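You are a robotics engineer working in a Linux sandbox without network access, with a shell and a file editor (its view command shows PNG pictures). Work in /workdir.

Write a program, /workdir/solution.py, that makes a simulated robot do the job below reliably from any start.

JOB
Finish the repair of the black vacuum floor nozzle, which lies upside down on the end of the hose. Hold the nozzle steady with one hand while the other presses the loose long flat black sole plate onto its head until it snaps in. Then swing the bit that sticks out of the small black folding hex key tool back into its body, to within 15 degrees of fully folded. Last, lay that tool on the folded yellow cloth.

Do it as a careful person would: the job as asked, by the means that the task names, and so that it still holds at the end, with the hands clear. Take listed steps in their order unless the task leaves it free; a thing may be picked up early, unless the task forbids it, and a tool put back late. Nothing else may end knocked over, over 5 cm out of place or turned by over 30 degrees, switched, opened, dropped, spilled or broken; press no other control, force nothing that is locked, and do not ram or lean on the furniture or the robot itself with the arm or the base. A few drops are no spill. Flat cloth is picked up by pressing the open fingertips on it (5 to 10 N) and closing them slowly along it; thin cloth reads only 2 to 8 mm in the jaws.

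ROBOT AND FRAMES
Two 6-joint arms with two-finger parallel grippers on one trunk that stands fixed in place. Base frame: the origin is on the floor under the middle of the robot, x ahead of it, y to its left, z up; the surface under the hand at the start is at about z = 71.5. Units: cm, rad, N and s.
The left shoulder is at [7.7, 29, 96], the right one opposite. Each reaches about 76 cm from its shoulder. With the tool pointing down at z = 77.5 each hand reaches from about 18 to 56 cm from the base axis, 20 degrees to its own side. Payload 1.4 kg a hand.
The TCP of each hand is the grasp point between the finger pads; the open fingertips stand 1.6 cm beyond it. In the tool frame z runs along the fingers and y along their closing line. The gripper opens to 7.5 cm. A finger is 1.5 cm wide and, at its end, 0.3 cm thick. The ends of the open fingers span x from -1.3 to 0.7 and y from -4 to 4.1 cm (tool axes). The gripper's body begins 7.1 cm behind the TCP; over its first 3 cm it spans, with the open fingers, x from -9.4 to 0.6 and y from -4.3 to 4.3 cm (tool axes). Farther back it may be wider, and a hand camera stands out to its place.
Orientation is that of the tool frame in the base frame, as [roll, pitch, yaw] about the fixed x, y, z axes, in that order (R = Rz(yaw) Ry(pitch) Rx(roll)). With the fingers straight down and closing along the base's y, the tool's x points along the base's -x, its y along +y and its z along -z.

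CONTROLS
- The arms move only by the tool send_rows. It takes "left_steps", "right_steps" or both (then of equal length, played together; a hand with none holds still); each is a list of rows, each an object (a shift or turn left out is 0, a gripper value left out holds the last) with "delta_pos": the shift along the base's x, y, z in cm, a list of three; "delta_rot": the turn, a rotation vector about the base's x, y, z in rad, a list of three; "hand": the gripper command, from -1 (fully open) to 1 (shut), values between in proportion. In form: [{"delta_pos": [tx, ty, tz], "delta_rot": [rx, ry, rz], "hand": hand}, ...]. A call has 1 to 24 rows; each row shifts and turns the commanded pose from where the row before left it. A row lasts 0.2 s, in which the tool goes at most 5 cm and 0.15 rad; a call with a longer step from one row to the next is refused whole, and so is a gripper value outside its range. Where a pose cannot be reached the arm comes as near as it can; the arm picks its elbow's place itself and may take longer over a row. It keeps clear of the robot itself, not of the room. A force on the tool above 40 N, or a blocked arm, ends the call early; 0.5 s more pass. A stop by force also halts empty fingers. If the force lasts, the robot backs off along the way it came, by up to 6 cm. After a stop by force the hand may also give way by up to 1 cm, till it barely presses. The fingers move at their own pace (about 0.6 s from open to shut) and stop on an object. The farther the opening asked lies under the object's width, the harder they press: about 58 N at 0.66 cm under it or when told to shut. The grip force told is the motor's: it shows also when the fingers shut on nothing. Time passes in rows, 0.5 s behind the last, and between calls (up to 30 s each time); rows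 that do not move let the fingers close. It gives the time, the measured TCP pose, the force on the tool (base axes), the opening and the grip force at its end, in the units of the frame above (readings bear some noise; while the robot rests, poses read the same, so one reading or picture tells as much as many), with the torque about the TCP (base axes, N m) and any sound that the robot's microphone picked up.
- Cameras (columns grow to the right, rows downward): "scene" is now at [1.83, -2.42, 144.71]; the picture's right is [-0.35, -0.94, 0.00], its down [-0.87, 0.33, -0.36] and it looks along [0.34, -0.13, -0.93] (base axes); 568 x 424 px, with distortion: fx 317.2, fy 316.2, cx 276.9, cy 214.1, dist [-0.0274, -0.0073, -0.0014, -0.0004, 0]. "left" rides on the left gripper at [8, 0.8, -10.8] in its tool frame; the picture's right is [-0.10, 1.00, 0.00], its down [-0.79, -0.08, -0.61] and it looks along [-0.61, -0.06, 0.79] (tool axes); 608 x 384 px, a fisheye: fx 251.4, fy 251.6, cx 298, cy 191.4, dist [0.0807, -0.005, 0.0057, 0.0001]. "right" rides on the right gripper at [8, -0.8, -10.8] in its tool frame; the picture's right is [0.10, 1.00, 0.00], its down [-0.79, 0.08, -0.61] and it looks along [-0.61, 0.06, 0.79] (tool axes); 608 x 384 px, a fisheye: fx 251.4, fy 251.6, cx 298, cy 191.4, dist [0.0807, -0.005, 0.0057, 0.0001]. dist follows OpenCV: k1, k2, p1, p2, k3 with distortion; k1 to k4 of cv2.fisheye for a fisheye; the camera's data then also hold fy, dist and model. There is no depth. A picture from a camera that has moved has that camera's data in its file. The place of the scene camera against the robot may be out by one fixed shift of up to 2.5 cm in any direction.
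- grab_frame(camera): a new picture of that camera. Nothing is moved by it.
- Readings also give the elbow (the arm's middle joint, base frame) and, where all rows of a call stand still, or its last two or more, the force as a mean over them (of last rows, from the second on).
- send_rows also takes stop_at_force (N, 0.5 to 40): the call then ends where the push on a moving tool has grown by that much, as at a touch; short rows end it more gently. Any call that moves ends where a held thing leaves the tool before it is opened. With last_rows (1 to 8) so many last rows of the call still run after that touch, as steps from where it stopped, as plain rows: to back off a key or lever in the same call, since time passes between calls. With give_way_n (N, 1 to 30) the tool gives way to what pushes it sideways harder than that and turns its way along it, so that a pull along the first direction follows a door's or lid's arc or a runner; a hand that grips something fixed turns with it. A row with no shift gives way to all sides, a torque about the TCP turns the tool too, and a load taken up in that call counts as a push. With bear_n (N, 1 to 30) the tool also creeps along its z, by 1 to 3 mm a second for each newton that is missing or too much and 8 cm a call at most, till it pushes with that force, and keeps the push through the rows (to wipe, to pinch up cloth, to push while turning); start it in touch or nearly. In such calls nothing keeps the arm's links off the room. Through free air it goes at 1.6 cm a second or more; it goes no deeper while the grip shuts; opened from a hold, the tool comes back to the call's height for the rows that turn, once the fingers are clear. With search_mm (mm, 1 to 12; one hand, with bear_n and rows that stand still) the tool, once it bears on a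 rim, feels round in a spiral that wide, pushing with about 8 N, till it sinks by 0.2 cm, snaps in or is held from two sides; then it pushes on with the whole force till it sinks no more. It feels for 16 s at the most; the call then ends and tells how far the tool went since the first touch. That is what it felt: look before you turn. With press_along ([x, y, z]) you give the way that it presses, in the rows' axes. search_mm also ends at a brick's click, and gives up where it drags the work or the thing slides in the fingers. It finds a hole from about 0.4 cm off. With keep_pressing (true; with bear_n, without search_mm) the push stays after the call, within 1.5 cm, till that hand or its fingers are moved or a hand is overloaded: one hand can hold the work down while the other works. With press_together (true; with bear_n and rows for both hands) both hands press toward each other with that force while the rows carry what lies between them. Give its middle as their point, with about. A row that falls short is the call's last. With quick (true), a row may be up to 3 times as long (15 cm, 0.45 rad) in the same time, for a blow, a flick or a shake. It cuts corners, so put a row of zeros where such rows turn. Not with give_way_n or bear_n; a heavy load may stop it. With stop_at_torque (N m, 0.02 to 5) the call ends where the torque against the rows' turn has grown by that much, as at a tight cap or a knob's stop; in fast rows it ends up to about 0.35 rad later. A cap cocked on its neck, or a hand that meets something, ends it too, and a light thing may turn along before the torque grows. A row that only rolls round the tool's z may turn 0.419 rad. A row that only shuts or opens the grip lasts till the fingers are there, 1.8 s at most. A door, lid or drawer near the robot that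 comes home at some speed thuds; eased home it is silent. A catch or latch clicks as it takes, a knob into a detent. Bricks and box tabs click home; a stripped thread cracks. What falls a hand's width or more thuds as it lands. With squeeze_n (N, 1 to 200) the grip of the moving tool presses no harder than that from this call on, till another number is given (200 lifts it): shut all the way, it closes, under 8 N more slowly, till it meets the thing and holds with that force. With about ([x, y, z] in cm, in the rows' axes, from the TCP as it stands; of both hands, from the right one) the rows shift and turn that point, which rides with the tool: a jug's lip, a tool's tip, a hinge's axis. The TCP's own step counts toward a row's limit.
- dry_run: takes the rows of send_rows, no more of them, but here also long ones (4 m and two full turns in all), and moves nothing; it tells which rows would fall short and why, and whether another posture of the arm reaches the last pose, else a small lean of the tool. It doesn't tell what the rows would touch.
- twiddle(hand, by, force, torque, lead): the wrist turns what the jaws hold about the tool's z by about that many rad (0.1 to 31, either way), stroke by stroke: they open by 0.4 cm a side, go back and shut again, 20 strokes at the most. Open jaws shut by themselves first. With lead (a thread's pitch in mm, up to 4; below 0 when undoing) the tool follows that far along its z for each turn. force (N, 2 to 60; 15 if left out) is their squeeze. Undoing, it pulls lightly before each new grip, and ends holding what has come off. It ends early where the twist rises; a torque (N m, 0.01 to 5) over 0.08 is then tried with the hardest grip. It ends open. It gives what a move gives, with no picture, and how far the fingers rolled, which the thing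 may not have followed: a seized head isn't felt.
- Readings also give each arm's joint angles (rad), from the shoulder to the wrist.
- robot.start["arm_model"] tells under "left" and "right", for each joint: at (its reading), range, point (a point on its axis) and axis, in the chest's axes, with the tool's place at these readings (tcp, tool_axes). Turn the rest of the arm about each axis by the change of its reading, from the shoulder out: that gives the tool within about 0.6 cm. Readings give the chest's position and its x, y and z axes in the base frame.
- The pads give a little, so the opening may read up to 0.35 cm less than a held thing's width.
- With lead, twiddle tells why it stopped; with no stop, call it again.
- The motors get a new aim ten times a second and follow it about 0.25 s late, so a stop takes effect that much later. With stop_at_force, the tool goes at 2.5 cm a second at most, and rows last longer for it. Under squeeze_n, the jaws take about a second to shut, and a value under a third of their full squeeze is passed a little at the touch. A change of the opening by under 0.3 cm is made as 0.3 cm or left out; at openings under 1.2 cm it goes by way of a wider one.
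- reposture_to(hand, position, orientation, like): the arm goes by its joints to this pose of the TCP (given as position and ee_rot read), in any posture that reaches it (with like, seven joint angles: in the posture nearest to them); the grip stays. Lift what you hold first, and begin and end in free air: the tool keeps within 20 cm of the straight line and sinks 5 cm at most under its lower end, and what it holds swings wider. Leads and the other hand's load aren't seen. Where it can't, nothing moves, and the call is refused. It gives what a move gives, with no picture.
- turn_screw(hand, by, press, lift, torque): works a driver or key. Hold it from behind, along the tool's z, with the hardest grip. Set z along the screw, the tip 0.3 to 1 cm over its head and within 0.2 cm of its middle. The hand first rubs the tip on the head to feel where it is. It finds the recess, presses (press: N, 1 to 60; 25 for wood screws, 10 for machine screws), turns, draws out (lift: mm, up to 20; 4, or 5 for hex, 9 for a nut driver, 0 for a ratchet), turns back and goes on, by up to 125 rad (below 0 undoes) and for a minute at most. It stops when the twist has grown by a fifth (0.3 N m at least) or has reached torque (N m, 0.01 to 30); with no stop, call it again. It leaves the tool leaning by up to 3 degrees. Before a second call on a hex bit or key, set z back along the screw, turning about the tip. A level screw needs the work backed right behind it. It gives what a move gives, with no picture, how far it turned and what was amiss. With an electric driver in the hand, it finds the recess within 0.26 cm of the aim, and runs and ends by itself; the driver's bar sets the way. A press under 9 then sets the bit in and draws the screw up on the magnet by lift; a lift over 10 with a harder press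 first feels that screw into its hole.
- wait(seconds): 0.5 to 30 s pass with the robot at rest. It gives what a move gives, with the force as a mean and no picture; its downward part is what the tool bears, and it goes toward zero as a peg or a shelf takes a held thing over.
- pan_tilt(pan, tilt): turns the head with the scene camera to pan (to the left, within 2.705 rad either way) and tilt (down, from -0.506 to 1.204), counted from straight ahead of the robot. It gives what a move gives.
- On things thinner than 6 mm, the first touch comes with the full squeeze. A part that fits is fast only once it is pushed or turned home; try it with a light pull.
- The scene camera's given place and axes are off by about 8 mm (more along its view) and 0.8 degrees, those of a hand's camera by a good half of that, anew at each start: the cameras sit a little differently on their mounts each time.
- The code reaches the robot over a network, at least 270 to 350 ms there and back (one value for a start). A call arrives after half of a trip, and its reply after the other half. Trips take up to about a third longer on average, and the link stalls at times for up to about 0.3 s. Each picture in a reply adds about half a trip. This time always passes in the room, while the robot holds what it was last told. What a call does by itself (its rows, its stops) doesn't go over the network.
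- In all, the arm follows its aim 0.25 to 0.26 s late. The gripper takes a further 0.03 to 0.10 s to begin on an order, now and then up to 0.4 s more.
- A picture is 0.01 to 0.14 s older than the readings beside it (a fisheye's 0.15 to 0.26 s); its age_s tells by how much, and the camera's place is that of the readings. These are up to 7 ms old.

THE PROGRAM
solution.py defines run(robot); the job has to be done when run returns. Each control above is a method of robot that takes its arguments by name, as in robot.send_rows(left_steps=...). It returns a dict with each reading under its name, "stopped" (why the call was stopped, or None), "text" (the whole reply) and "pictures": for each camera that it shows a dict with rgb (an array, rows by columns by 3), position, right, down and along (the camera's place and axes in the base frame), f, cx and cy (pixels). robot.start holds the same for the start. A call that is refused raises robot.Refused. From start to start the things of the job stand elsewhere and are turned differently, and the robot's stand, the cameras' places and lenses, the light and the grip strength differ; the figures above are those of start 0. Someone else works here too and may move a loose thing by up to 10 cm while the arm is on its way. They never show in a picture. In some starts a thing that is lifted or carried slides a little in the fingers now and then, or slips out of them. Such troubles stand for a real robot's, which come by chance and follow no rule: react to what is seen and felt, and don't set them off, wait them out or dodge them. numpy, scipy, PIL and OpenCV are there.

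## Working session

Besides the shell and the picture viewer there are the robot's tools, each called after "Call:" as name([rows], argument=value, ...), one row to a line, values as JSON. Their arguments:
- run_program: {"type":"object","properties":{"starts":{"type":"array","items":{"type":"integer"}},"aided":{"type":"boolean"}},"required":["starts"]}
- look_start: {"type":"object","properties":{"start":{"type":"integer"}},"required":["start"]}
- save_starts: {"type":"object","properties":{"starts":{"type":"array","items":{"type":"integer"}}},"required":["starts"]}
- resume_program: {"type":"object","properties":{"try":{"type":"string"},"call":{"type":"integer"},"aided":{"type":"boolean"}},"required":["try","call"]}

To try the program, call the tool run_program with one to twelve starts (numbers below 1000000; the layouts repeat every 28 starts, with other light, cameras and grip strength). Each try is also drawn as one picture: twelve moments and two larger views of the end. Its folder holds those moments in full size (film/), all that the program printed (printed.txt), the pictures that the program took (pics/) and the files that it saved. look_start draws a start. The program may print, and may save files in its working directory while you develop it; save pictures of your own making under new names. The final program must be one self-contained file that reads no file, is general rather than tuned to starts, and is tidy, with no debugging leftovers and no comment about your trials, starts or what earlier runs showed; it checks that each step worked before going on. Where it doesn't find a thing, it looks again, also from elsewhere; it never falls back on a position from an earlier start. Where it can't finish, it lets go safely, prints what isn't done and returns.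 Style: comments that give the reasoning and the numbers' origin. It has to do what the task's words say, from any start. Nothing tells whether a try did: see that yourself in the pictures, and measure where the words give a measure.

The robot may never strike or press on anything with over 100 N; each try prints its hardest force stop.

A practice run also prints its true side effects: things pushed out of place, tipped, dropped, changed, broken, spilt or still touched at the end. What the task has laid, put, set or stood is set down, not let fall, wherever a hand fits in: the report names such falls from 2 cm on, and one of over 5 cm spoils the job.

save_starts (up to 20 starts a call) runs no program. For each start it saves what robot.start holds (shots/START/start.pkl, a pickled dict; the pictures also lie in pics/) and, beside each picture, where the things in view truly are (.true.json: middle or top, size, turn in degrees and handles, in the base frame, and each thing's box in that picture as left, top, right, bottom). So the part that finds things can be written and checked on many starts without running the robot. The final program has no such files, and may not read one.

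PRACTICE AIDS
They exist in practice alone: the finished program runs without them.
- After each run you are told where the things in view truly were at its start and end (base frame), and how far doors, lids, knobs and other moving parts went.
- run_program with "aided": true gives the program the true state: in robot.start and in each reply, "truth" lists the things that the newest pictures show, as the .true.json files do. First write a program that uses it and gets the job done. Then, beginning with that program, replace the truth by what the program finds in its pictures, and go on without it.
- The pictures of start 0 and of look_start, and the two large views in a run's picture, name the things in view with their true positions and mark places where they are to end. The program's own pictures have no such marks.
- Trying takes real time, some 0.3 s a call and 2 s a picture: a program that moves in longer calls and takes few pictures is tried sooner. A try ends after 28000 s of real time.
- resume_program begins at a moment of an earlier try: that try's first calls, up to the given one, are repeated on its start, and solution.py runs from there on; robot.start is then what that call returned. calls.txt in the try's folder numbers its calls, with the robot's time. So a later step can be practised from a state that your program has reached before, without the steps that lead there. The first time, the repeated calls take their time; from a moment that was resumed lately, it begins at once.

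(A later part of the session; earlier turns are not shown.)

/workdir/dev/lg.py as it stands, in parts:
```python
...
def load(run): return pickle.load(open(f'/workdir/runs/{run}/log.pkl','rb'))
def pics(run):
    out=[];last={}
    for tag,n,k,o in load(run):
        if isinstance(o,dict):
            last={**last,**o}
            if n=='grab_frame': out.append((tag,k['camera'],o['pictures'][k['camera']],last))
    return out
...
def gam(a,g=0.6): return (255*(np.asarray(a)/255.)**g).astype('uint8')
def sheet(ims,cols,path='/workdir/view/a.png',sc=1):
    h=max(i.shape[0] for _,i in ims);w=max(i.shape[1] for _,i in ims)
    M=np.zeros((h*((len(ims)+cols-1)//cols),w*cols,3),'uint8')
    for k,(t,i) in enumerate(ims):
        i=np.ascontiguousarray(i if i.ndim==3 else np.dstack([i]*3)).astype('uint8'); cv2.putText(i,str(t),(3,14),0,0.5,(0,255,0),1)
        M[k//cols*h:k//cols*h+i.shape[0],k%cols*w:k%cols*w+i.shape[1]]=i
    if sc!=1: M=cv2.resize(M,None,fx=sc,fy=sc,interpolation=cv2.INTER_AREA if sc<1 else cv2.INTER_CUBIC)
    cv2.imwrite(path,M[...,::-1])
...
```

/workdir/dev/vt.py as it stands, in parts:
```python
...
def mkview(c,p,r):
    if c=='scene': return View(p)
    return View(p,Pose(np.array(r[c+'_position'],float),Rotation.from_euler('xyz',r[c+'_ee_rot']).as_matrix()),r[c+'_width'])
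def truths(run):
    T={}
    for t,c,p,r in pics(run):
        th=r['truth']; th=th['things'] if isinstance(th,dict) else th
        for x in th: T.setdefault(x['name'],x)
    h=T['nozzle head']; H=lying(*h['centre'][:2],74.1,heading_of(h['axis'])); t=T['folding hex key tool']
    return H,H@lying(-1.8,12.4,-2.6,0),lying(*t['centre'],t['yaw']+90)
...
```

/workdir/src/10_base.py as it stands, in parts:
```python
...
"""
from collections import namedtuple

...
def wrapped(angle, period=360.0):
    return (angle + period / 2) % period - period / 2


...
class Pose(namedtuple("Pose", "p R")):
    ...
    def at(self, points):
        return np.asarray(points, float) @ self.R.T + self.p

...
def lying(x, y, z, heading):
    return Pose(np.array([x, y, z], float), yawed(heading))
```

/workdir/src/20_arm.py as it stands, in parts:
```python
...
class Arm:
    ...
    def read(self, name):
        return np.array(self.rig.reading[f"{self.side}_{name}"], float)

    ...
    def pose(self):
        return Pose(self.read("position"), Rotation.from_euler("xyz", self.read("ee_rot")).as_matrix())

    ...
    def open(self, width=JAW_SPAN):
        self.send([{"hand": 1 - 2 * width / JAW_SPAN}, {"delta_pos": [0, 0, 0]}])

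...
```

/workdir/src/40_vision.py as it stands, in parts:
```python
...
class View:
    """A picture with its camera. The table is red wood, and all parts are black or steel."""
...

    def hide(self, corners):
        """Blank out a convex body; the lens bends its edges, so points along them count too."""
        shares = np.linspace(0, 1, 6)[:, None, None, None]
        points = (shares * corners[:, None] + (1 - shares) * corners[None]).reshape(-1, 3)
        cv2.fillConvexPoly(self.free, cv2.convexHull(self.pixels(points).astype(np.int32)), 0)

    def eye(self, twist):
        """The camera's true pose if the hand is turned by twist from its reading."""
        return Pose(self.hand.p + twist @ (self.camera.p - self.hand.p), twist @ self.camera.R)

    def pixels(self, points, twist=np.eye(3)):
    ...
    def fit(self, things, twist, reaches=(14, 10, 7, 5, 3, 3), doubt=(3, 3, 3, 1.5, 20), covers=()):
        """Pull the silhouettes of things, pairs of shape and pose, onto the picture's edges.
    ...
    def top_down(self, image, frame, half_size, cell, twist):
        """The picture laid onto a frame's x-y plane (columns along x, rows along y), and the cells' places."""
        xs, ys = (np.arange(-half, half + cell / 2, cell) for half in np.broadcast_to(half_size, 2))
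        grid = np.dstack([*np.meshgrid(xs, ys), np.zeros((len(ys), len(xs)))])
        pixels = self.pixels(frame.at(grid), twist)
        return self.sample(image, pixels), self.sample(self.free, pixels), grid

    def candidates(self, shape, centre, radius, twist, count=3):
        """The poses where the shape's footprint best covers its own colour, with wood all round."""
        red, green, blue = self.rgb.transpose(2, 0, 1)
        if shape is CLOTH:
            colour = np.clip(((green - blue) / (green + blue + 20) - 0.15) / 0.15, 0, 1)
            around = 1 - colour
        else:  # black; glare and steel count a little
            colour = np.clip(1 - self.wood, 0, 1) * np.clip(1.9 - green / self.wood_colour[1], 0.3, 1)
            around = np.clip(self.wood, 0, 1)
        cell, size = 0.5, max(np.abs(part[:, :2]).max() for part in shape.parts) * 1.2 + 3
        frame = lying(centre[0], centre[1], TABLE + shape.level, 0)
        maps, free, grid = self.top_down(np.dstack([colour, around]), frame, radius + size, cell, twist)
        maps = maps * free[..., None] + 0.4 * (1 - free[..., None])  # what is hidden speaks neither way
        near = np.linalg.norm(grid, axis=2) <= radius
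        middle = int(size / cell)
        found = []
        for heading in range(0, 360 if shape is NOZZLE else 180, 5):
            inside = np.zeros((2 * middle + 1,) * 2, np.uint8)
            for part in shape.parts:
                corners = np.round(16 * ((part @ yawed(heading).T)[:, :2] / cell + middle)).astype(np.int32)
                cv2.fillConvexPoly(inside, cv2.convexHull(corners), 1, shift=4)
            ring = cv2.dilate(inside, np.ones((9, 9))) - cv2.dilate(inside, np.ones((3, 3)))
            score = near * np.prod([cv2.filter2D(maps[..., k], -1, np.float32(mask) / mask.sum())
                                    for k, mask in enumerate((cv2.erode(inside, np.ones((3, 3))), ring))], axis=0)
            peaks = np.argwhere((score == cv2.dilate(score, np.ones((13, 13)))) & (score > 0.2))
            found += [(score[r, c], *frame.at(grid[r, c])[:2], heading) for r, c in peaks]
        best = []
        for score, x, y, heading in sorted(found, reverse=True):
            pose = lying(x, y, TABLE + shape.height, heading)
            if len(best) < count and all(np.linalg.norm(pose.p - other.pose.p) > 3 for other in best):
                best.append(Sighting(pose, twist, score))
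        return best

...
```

View /workdir/start0/pics/000_scene.png

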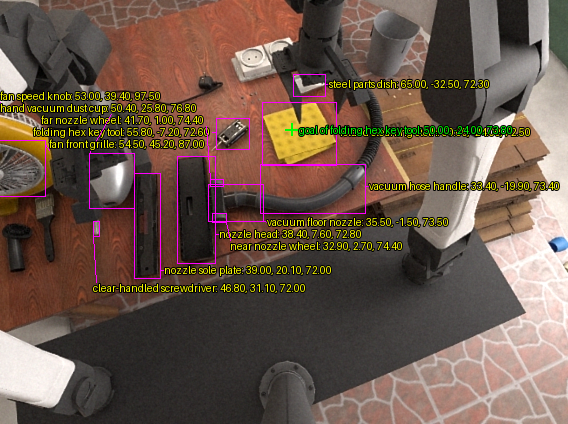

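```bash
cd /workdir; cat > /tmp/s1.py <<'E'
exec(open('/workdir/dev/vt.py').read())
ims=[]
for run in ['020_start0','021_start2','021_start11','021_start21']:
    for t,c,p,r in pics(run):
        if t=='survey': ims.append((run,cv2.resize(gam(p['rgb'],0.7)[40:340,80:480],None,fx=2,fy=2,interpolation=cv2.INTER_CUBIC)))
sheet(ims,2)
E
python3 /tmp/s1.py; ls shots/0 shots/0/pics; python3 - <<'E'
import json,glob
for s in range(28):
    f=glob.glob(f'/workdir/shots/{s}/pics/*scene.true.json')[0]
    t=json.load(open(f)); t=t['things'] if isinstance(t,dict) else t
    d={x['name']:x for x in t}
    h=d.get('nozzle head'); x=d.get('folding hex key tool')
    print(s,h and h['centre'],x and (x['centre'],x['yaw']))
E
```

```text
shots/0:
pics
start.pkl

shots/0/pics:
000_left.json
000_left.png
000_left.true.json
000_right.json
000_right.png
000_right.true.json
000_scene.json
000_scene.png
000_scene.true.json
0 [38.4, 7.6, 72.8] ([55.8, -7.2, 72.6], 26.0)
1 [53.7, 6.5, 72.8] ([57.2, -12.9, 72.6], 37.0)
2 [57.2, 2.9, 72.8] ([61.7, -16.6, 72.6], -175.0)
3 [53.7, 6.5, 72.8] ([55.6, -19.3, 72.6], 153.0)
4 [53.7, 6.5, 72.8] ([54.3, -17.4, 72.6], 58.0)
5 [53.7, 6.5, 72.8] ([56.2, -13.2, 72.6], -150.0)
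6 [57.2, 2.9, 72.8] ([56.8, -18.8, 72.6], 106.0)
7 [53.7, 6.5, 72.8] ([54.7, -12.9, 72.6], -51.0)
8 [38.4, 7.6, 72.8] ([51.6, -6.8, 72.6], 0.0)
9 [53.7, 6.5, 72.8] ([62.5, -10.3, 72.6], -11.0)
10 [53.7, 6.5, 72.8] ([58.9, -13.8, 72.6], -172.0)
11 [50.2, 2.9, 72.8] ([54.7, -16.0, 72.6], -50.0)
12 [57.2, 2.9, 72.8] ([59.4, -23.6, 72.6], 164.0)
13 [53.7, 6.5, 72.8] ([53.0, -12.4, 72.6], 120.0)
14 [53.7, 6.5, 72.8] ([59.4, -14.7, 72.6], -130.0)
15 [53.7, 6.5, 72.8] ([55.7, -18.4, 72.6], -35.0)
16 [50.2, 2.9, 72.8] ([59.4, -16.9, 72.6], 97.0)
17 [57.2, 2.9, 72.8] ([55.8, -21.0, 72.6], 67.0)
18 [57.2, 2.9, 72.8] ([58.2, -15.5, 72.6], 136.0)
19 [53.7, 6.5, 72.8] ([51.8, -15.5, 72.6], -179.0)
20 [53.7, 6.5, 72.8] ([59.5, -13.7, 72.6], -148.0)
21 [53.7, -0.6, 72.8] ([52.7, -24.1, 72.6], -108.0)
22 [50.2, 2.9, 72.8] ([50.6, -18.9, 72.6], -26.0)
23 [53.7, -0.6, 72.8] ([59.2, -18.7, 72.6], -56.0)
24 [57.2, 2.9, 72.8] ([57.8, -19.6, 72.6], -7.0)
25 [57.2, 2.9, 72.8] ([60.9, -19.2, 72.6], 134.0)
26 [50.2, 2.9, 72.8] ([54.4, -18.5, 72.6], -105.0)
27 [53.7, 6.5, 72.8] ([55.0, -11.9, 72.6], -49.0)
```

View /workdir/view/a.png

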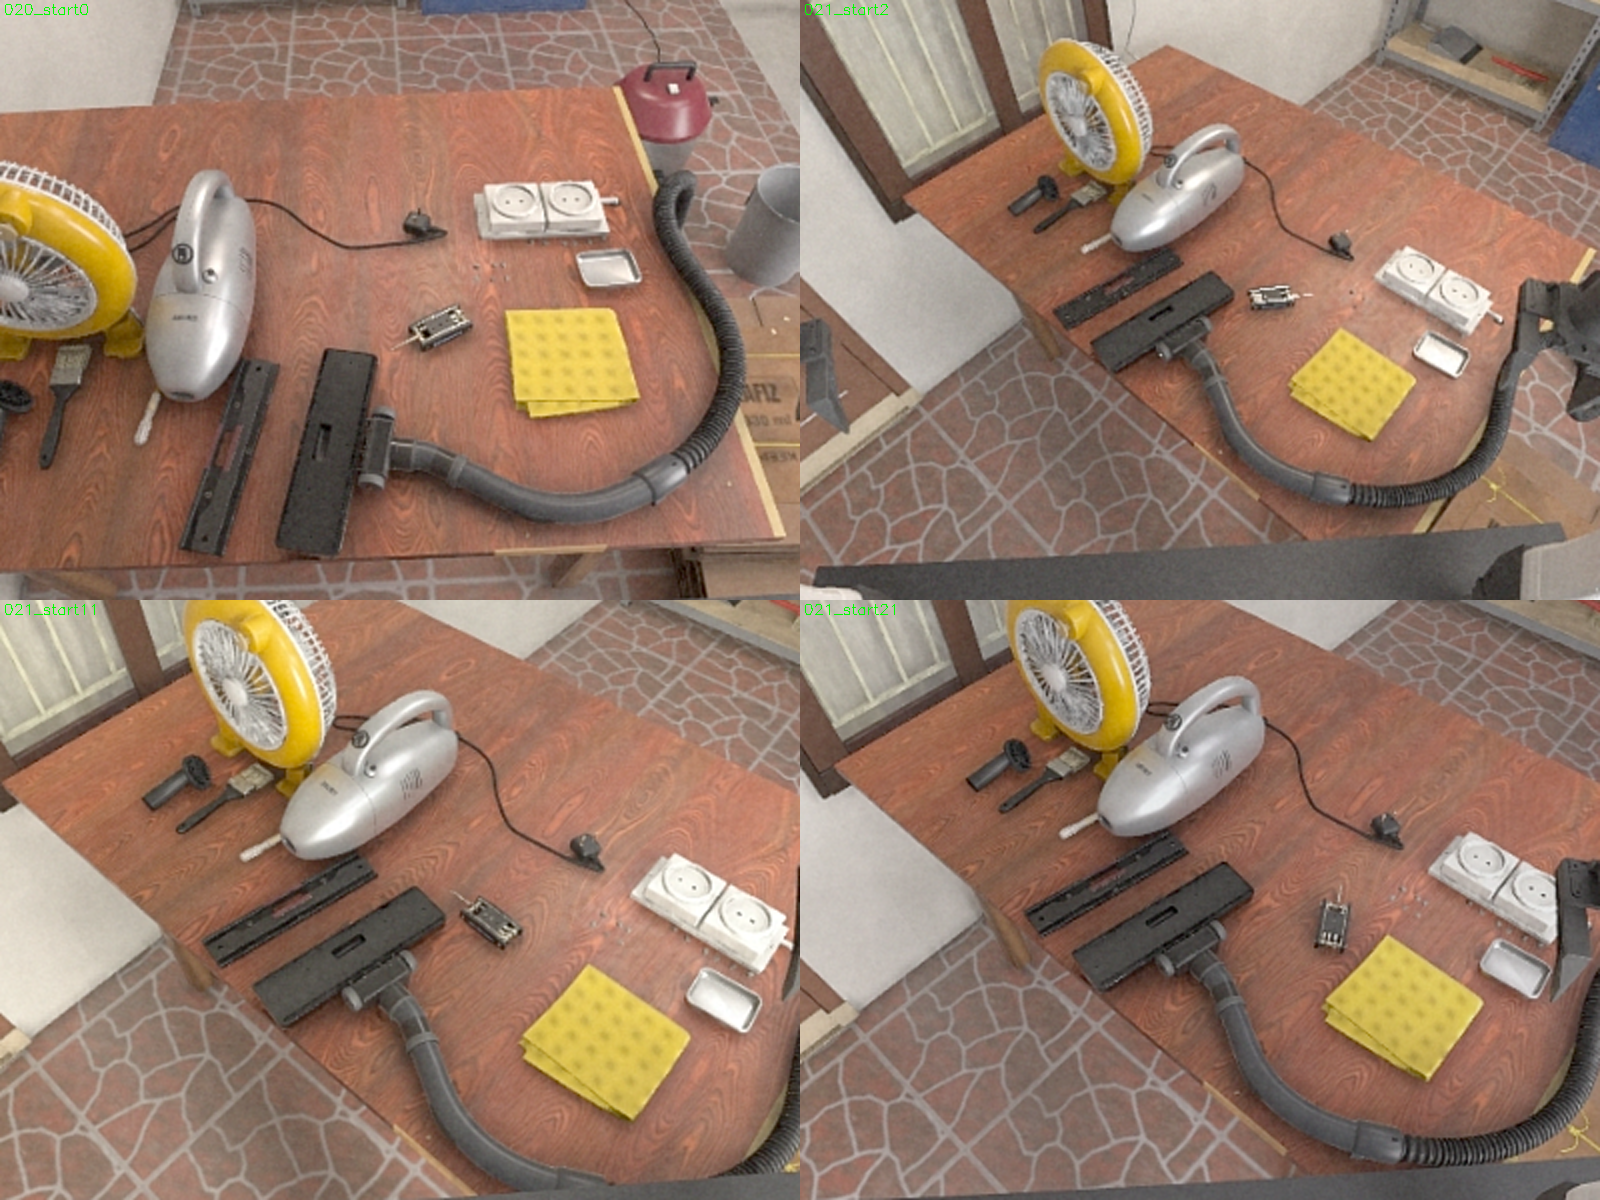

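```bash
cd /workdir; python3 - <<'E'
import re
p='src/40_vision.py'; s=open(p).read()
s=s.replace('''    def candidates(self, shape, centre, radius, twist, count=3):
        """The poses where the shape's footprint best covers its own colour, with wood all round."""
        red, green, blue = self.rgb.transpose(2, 0, 1)
        if shape is CLOTH:
            colour = np.clip(((green - blue) / (green + blue + 20) - 0.15) / 0.15, 0, 1)
            around = 1 - colour
        else:  # black; glare and steel count a little
            colour = np.clip(1 - self.wood, 0, 1) * np.clip(1.9 - green / self.wood_colour[1], 0.3, 1)
            around = np.clip(self.wood, 0, 1)
''','''    def candidates(self, shape, centre, radius, twist, headings=range(0, 180, 5), count=3):
        """The poses where the shape's footprint best covers its own colour, with wood all round."""
        red, green, blue = self.rgb.transpose(2, 0, 1)
        if shape is CLOTH:
            colour = np.clip(((green - blue) / (green + blue + 20) - 0.15) / 0.15, 0, 1)
            around = 1 - colour
        else:  # black; what is brighter than the wood counts less, but the tool is half steel
            darkness = np.clip(1.9 - green / self.wood_colour[1], 0.8 if shape is TOOL else 0.3, 1)
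            colour, around = np.clip(1 - self.wood, 0, 1) * darkness, np.clip(self.wood, 0, 1)
''')
s=s.replace("for heading in range(0, 360 if shape is NOZZLE else 180, 5):","for heading in headings:")
s=s.replace('''    def hide(self, corners):
        """Blank out a convex body; the lens bends its edges, so points along them count too."""
        shares = np.linspace(0, 1, 6)[:, None, None, None]
        points = (shares * corners[:, None] + (1 - shares) * corners[None]).reshape(-1, 3)
        cv2.fillConvexPoly(self.free, cv2.convexHull(self.pixels(points).astype(np.int32)), 0)
''','''    def hide(self, corners, twist=np.eye(3)):
        """Blank out a convex body; the lens bends its edges, so points along them count too."""
        shares = np.linspace(0, 1, 6)[:, None, None, None]
        points = (shares * corners[:, None] + (1 - shares) * corners[None]).reshape(-1, 3)
        cv2.fillConvexPoly(self.free, cv2.convexHull(self.pixels(points, twist).astype(np.int32)), 0)

    def without(self, shape, sighting):
        """This view with a known thing blanked out, so that it is not taken for another."""
        rest = copy.copy(self)
        rest.free = self.free.copy()
        for part in shape.parts:
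            rest.hide(sighting.pose.at(part), sighting.twist)
        return rest
''')
open(p,'w').write(s)
p='src/10_base.py'; s=open(p).read()
s=s.replace("from collections import namedtuple","import copy\nfrom collections import namedtuple")
open(p,'w').write(s)
E
cat > /tmp/t3.py <<'E'
exec(open('/workdir/dev/vt.py').read())
import time,json
I=np.eye(3)
def fmt(c,po): return ' '.join('%.2f(%.1f,%.1f,%d)'%(s.score,*(s.pose.p-po.p)[:2],wrapped(s.pose.heading-po.heading,180)) for s in c)
runs=['020_start0','021_start2','021_start11','021_start21']
for run in runs:
    H,P,X=truths(run); C=H@lying(17.4,-28.8,0,0)
    for t,c,p,r in pics(run):
        if t!='survey': continue
        v=mkview(c,p,r); t0=time.time()
        f=lambda v,sh,cs:[v.fit([(sh,s.pose)],I,reaches=(4,3,3),doubt=(.1,.1,.1,1,10))[0] for s in cs]
        n=max(f(v,NOZZLE,v.candidates(NOZZLE,(48,0),40,I,range(0,360,5))),key=lambda s:s.score)
        v=v.without(NOZZLE,n)
        ps=f(v,PLATE,v.candidates(PLATE,(48,0),40,I)); print(run,fmt([n],H),'|',fmt(ps,P))
        v=v.without(PLATE,max(ps,key=lambda s:s.score))
        cs=v.candidates(TOOL,(48,0),40,I,count=5); fs=f(v,TOOL,cs); print('   ',fmt(cs,X),'|',[round(s.score,2) for s in fs],time.time()-t0)
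        g=v.rgb[...,1]
        o=[]
        for s in fs:
            m,_,_=v.top_down(g,s.pose,(3.8,1.6),0.2,I); o.append((np.percentile(m,90)/v.wood_colour[1]).round(2))
        print('    bright',o)
E
python3 /tmp/t3.py
```

```text
020_start0 0.80(-1.2,-1.9,0) | 0.90(-0.9,-1.9,0) 0.26(-5.6,-56.6,-46) 0.23(-8.3,-52.3,-62)
    0.61(-26.7,-9.2,-51) 0.61(-27.7,-12.2,-41) 0.60(17.8,-1.2,-76) 0.59(-26.7,-23.2,-6) 0.59(-28.2,-15.2,-26) | [np.float64(0.29), np.float64(0.26), np.float64(0.34), np.float64(0.32), np.float64(0.25)] 0.8442578315734863
    bright [np.float32(0.92), np.float32(0.96), np.float32(1.07), np.float32(1.09), np.float32(0.96)]
021_start2 0.95(0.3,-0.7,0) | 0.98(0.4,-0.7,1) 0.18(-41.8,-38.2,-41) 0.28(-38.0,-28.2,-65)
    0.65(-35.6,-2.8,-30) 0.62(-28.1,7.2,-55) 0.58(-0.1,-0.8,5) 0.58(-37.6,-12.3,-10) 0.47(-24.6,9.2,70) | [np.float64(0.46), np.float64(0.26), np.float64(0.77), np.float64(0.25), np.float64(0.26)] 0.8872740268707275
    bright [np.float32(1.02), np.float32(0.91), np.float32(1.91), np.float32(0.54), np.float32(1.01)]
021_start11 0.90(0.3,-0.2,0) | 0.94(0.2,-0.0,1) 0.06(-31.8,-20.0,86) 0.16(-25.8,-16.5,81)
    0.66(0.4,-0.4,0) 0.64(12.4,-16.4,-65) 0.63(-28.6,6.6,0) 0.57(-22.1,9.6,-30) 0.50(-31.1,4.6,40) | [np.float64(0.82), np.float64(0.29), np.float64(0.23), np.float64(0.25), np.float64(0.22)] 0.8934440612792969
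    bright [np.float32(1.32), np.float32(1.04), np.float32(0.92), np.float32(0.92), np.float32(0.82)]
021_start21 0.95(1.7,1.5,0) | 0.96(2.0,1.5,1) 0.11(-28.2,-17.0,87) 0.28(-31.8,-20.3,-76)
    0.68(1.9,1.2,-7) 0.65(-22.6,12.7,63) 0.63(-26.1,8.7,78) 0.62(-19.1,14.7,38) 0.61(-16.1,15.7,33) | [np.float64(0.8), np.float64(0.25), np.float64(0.25), np.float64(0.25), np.float64(0.25)] 0.891660213470459
    bright [np.float32(1.35), np.float32(0.82), np.float32(0.82), np.float32(0.83), np.float32(0.82)]
```

```bash
cd /workdir; python3 - <<'E'
p='src/40_vision.py'; s=open(p).read()
s=s.replace('''        else:  # black; what is brighter than the wood counts less, but the tool is half steel
            darkness = np.clip(1.9 - green / self.wood_colour[1], 0.8 if shape is TOOL else 0.3, 1)
            colour, around = np.clip(1 - self.wood, 0, 1) * darkness, np.clip(self.wood, 0, 1)
''','''        else:  # black; glare and steel count a little
            colour = np.clip(1 - self.wood, 0, 1) * np.clip(1.9 - green / self.wood_colour[1], 0.6, 1)
            around = np.clip(self.wood / 0.6, 0, 1)
''')
s=s.replace('''            score = near * np.prod([cv2.filter2D(maps[..., k], -1, np.float32(mask) / mask.sum())
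                                    for k, mask in enumerate((cv2.erode(inside, np.ones((3, 3))), ring))], axis=0)
            peaks = np.argwhere((score == cv2.dilate(score, np.ones((13, 13)))) & (score > 0.2))
''','''            own, clear = (cv2.filter2D(maps[..., k], -1, np.float32(mask) / mask.sum())
                          for k, mask in enumerate((cv2.erode(inside, np.ones((3, 3))), ring)))
            score = near * own * clear ** 2  # squared, as a piece of the hose has half its ring clear
            peaks = np.argwhere((score == cv2.dilate(score, np.ones((13, 13)))) & (score > 0.1))
''')
open(p,'w').write(s)
E
python3 /tmp/t3.py | sed 's/np.float[0-9]*//g'
```

```text
020_start0 0.80(-1.2,-1.9,0) | 0.90(-0.9,-1.9,0) 0.25(-5.6,-56.6,-46) 0.12(-8.8,-52.6,-62)
    0.65(17.8,-1.2,-76) 0.61(-26.7,-9.2,-56) 0.59(-27.7,-12.2,-31) 0.57(-1.7,-2.7,-1) 0.57(-28.2,-15.2,-26) | [(0.34), (0.28), (0.25), (0.81), (0.25)] 0.8621325492858887
    bright [(1.07), (0.93), (0.96), (1.69), (0.96)]
021_start2 0.95(0.3,-0.7,0) | 0.98(0.4,-0.7,1) 0.18(-41.8,-38.2,-41) 0.17(-38.7,-28.2,-60)
    0.64(-35.6,-2.8,-30) 0.62(-37.6,-13.8,-10) 0.62(-28.6,7.2,-50) 0.57(-0.6,-0.8,20) 0.43(-28.1,33.7,65) | [(0.46), (0.27), (0.24), (0.71), (0.01)] 0.8680517673492432
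    bright [(1.02), (0.55), (0.9), (1.89), (0.97)]
021_start11 0.90(0.3,-0.2,0) | 0.94(0.2,-0.0,1) 0.44(-7.1,10.2,0) 0.16(-25.8,-16.5,81)
    0.72(0.4,-0.4,0) 0.69(12.4,-16.4,-65) 0.61(-28.6,6.6,5) 0.52(-25.1,8.6,-45) 0.50(22.4,43.1,-80) | [(0.82), (0.29), (0.22), (0.17), (0.35)] 0.848778247833252
    bright [(1.32), (1.04), (0.91), (0.85), (0.76)]
021_start21 0.93(1.7,1.5,0) | 0.96(2.0,1.5,1) 0.23(-28.1,-17.5,88) 0.40(-6.1,12.8,1)
    0.72(1.9,1.2,-7) 0.63(-22.1,13.2,63) 0.61(-17.6,15.2,43) 0.58(-27.1,7.2,83) 0.56(-28.6,3.2,-77) | [(0.8), (0.23), (0.27), (0.23), (0.47)] 0.8544845581054688
    bright [(1.35), (0.81), (0.83), (0.81), (0.9)]
```

```bash
cd /workdir; cat > /tmp/t4.py <<'E'
exec(open('/workdir/dev/vt.py').read())
import time,json
I=np.eye(3)
for st in range(28):
    S=pickle.load(open(f'/workdir/shots/{st}/start.pkl','rb')); p=S['pictures']['scene']
    t=json.load(open(f'/workdir/shots/{st}/pics/000_scene.true.json')); t=t['things'] if isinstance(t,dict) else t
    d={x['name']:x for x in t}; x=d['folding hex key tool']; h=d['nozzle head']
    v=View(p)
    f=lambda v,sh,cs:[v.fit([(sh,s.pose)],I,reaches=(4,3,3),doubt=(.1,.1,.1,1,10))[0] for s in cs]
    ns=sorted(f(v,NOZZLE,v.candidates(NOZZLE,(48,0),40,I,range(0,360,5))),key=lambda s:-s.score); n=ns[0]
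    v=v.without(NOZZLE,n)
    cs=v.candidates(TOOL,(48,0),40,I,count=12); fs=f(v,TOOL,cs); g=v.rgb[...,1]
    good=[];bad=[]
    for k,s in enumerate(fs):
        m,_,_=v.top_down(g,s.pose,(3.8,1.6),0.2,I); b=np.percentile(m,90)/v.wood_colour[1]; sp=m.std()/m.mean()
        (good if np.linalg.norm(s.pose.p[:2]-x['centre'][:2])<4 else bad).append((round(float(s.score),2),k,round(float(b),1),round(float(sp),2),tuple(s.pose.p[:2].round().astype(int).tolist())))
    print(st,'noz %.2f %.1f'%(n.score,np.linalg.norm(n.pose.p[:2]-h['centre'][:2])),'good',[g[:4] for g in sorted(good)[-1:]],'bad',sorted(bad)[-2:],v.wood_colour.round())
E
python3 /tmp/t4.py
```

```text
0 noz 0.78 2.1 good [(0.77, 2, 1.7, 0.39)] bad [(0.43, 8, 0.6, 0.13, (45, 31)), (0.75, 0, 0.5, 0.21, (29, 20))] [136.  86.  65.]
1 noz 0.59 0.8 good [(0.77, 0, 1.3, 0.33)] bad [(0.48, 11, 0.9, 0.35, (68, 8)), (0.57, 4, 2.5, 0.56, (46, -41))] [90. 60. 47.]
2 noz 0.95 0.7 good [(0.69, 7, 1.9, 0.37)] bad [(0.62, 2, 0.4, 0.12, (71, 3)), (0.79, 0, 0.4, 0.1, (61, 18))] [118.  80.  63.]
3 noz 0.93 1.6 good [(0.54, 7, 1.5, 0.38)] bad [(0.75, 0, 0.5, 0.21, (59, 21)), (0.85, 9, 4.1, 0.21, (45, -40))] [96. 63. 51.]
4 noz 0.64 3.4 good [(0.73, 3, 1.3, 0.29)] bad [(0.49, 10, 0.5, 0.14, (71, 8)), (0.68, 6, 2.9, 0.57, (47, -40))] [119.  79.  63.]
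5 noz 0.95 1.8 good [(0.86, 1, 1.2, 0.27)] bad [(0.74, 2, 0.4, 0.16, (68, 9)), (0.75, 0, 0.5, 0.2, (58, 24))] [100.  67.  54.]
6 noz 0.96 1.8 good [(0.73, 7, 1.9, 0.42)] bad [(0.63, 1, 0.5, 0.15, (72, 3)), (0.76, 0, 0.4, 0.15, (62, 17))] [101.  68.  54.]
7 noz 0.97 1.5 good [(0.81, 2, 1.2, 0.39)] bad [(0.71, 1, 0.4, 0.12, (69, 8)), (0.75, 0, 0.4, 0.13, (58, 22))] [123.  81.  65.]
8 noz 0.77 0.9 good [] bad [(0.54, 1, 0.5, 0.37, (44, -24)), (0.76, 0, 0.5, 0.18, (30, 21))] [115.  81.  61.]
9 noz 0.83 0.9 good [] bad [(0.64, 5, 0.5, 0.13, (68, 8)), (0.97, 8, 3.0, 0.13, (45, -41))] [120.  85.  71.]
10 noz 0.84 0.2 good [(0.73, 0, 1.6, 0.44)] bad [(0.36, 5, 2.1, 0.7, (49, -27)), (0.36, 9, 0.6, 0.45, (68, 7))] [122.  83.  62.]
11 noz 0.89 0.3 good [(0.84, 0, 1.3, 0.41)] bad [(0.4, 3, 1.0, 0.18, (45, 20)), (0.6, 7, 0.5, 0.2, (64, 4))] [113.  76.  57.]
12 noz 0.94 0.9 good [(0.7, 8, 1.7, 0.42)] bad [(0.62, 1, 0.9, 0.23, (51, -37)), (0.75, 0, 0.5, 0.24, (59, 18))] [108.  73.  59.]
13 noz 0.56 0.3 good [(0.46, 0, 1.0, 0.29)] bad [(0.52, 8, 0.5, 0.13, (68, 7)), (0.61, 1, 0.7, 0.18, (44, -33))] [111.  74.  56.]
14 noz 0.90 1.9 good [(0.68, 2, 1.1, 0.2)] bad [(0.74, 0, 0.5, 0.15, (58, 24)), (0.97, 11, 3.3, 0.16, (43, -39))] [110.  70.  55.]
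15 noz 0.94 1.2 good [(0.8, 3, 1.6, 0.4)] bad [(0.68, 1, 0.4, 0.12, (68, 9)), (0.75, 0, 0.4, 0.11, (58, 24))] [104.  69.  54.]
16 noz 0.90 0.4 good [(0.71, 5, 1.5, 0.43)] bad [(0.67, 4, 1.1, 0.38, (84, 18)), (0.75, 0, 0.5, 0.18, (54, 19))] [121.  81.  60.]
17 noz 0.62 1.1 good [(0.7, 8, 1.7, 0.23)] bad [(0.5, 0, 0.8, 0.15, (30, 15)), (0.52, 6, 0.9, 0.31, (65, -34))] [118.  82.  56.]
18 noz 0.70 2.2 good [(0.76, 0, 1.1, 0.32)] bad [(0.46, 1, 0.9, 0.23, (25, -17)), (0.51, 9, 0.7, 0.18, (64, -25))] [128.  87.  71.]
19 noz 0.66 2.6 good [(0.89, 1, 1.5, 0.39)] bad [(0.39, 5, 0.8, 0.36, (60, -37)), (0.58, 7, 0.4, 0.14, (70, 6))] [116.  74.  56.]
20 noz 0.92 1.2 good [(0.69, 2, 1.1, 0.28)] bad [(0.5, 3, 0.8, 0.43, (55, -34)), (0.6, 6, 0.7, 0.35, (68, 7))] [100.  67.  52.]
21 noz 0.74 2.1 good [(0.75, 0, 1.3, 0.26)] bad [(0.5, 5, 0.9, 0.2, (24, -21)), (0.65, 7, 0.5, 0.19, (70, 2))] [106.  71.  58.]
22 noz 0.67 1.0 good [(0.9, 0, 1.3, 0.37)] bad [(0.39, 2, 1.2, 0.26, (60, -35)), (0.43, 7, 1.0, 0.28, (53, 20))] [95. 61. 47.]
23 noz 0.81 2.6 good [(0.52, 6, 1.3, 0.39)] bad [(0.48, 8, 0.8, 0.24, (62, -29)), (0.61, 5, 0.5, 0.21, (67, 3))] [138.  96.  76.]
24 noz 0.68 1.2 good [(0.53, 8, 1.2, 0.41)] bad [(0.48, 10, 1.2, 0.46, (47, -40)), (0.61, 4, 0.5, 0.16, (73, 4))] [104.  67.  52.]
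25 noz 0.95 1.4 good [(0.65, 1, 1.3, 0.37)] bad [(0.61, 3, 0.5, 0.15, (71, 3)), (0.75, 0, 0.5, 0.2, (62, 17))] [126.  88.  68.]
26 noz 0.96 0.8 good [(0.74, 1, 1.1, 0.19)] bad [(0.66, 2, 0.5, 0.11, (64, 3)), (0.75, 0, 0.5, 0.11, (54, 18))] [99. 69. 53.]
27 noz 0.59 2.8 good [(0.36, 8, 0.9, 0.27)] bad [(0.5, 0, 1.3, 0.61, (45, -29)), (0.6, 10, 0.5, 0.2, (68, 10))] [111.  71.  57.]
```

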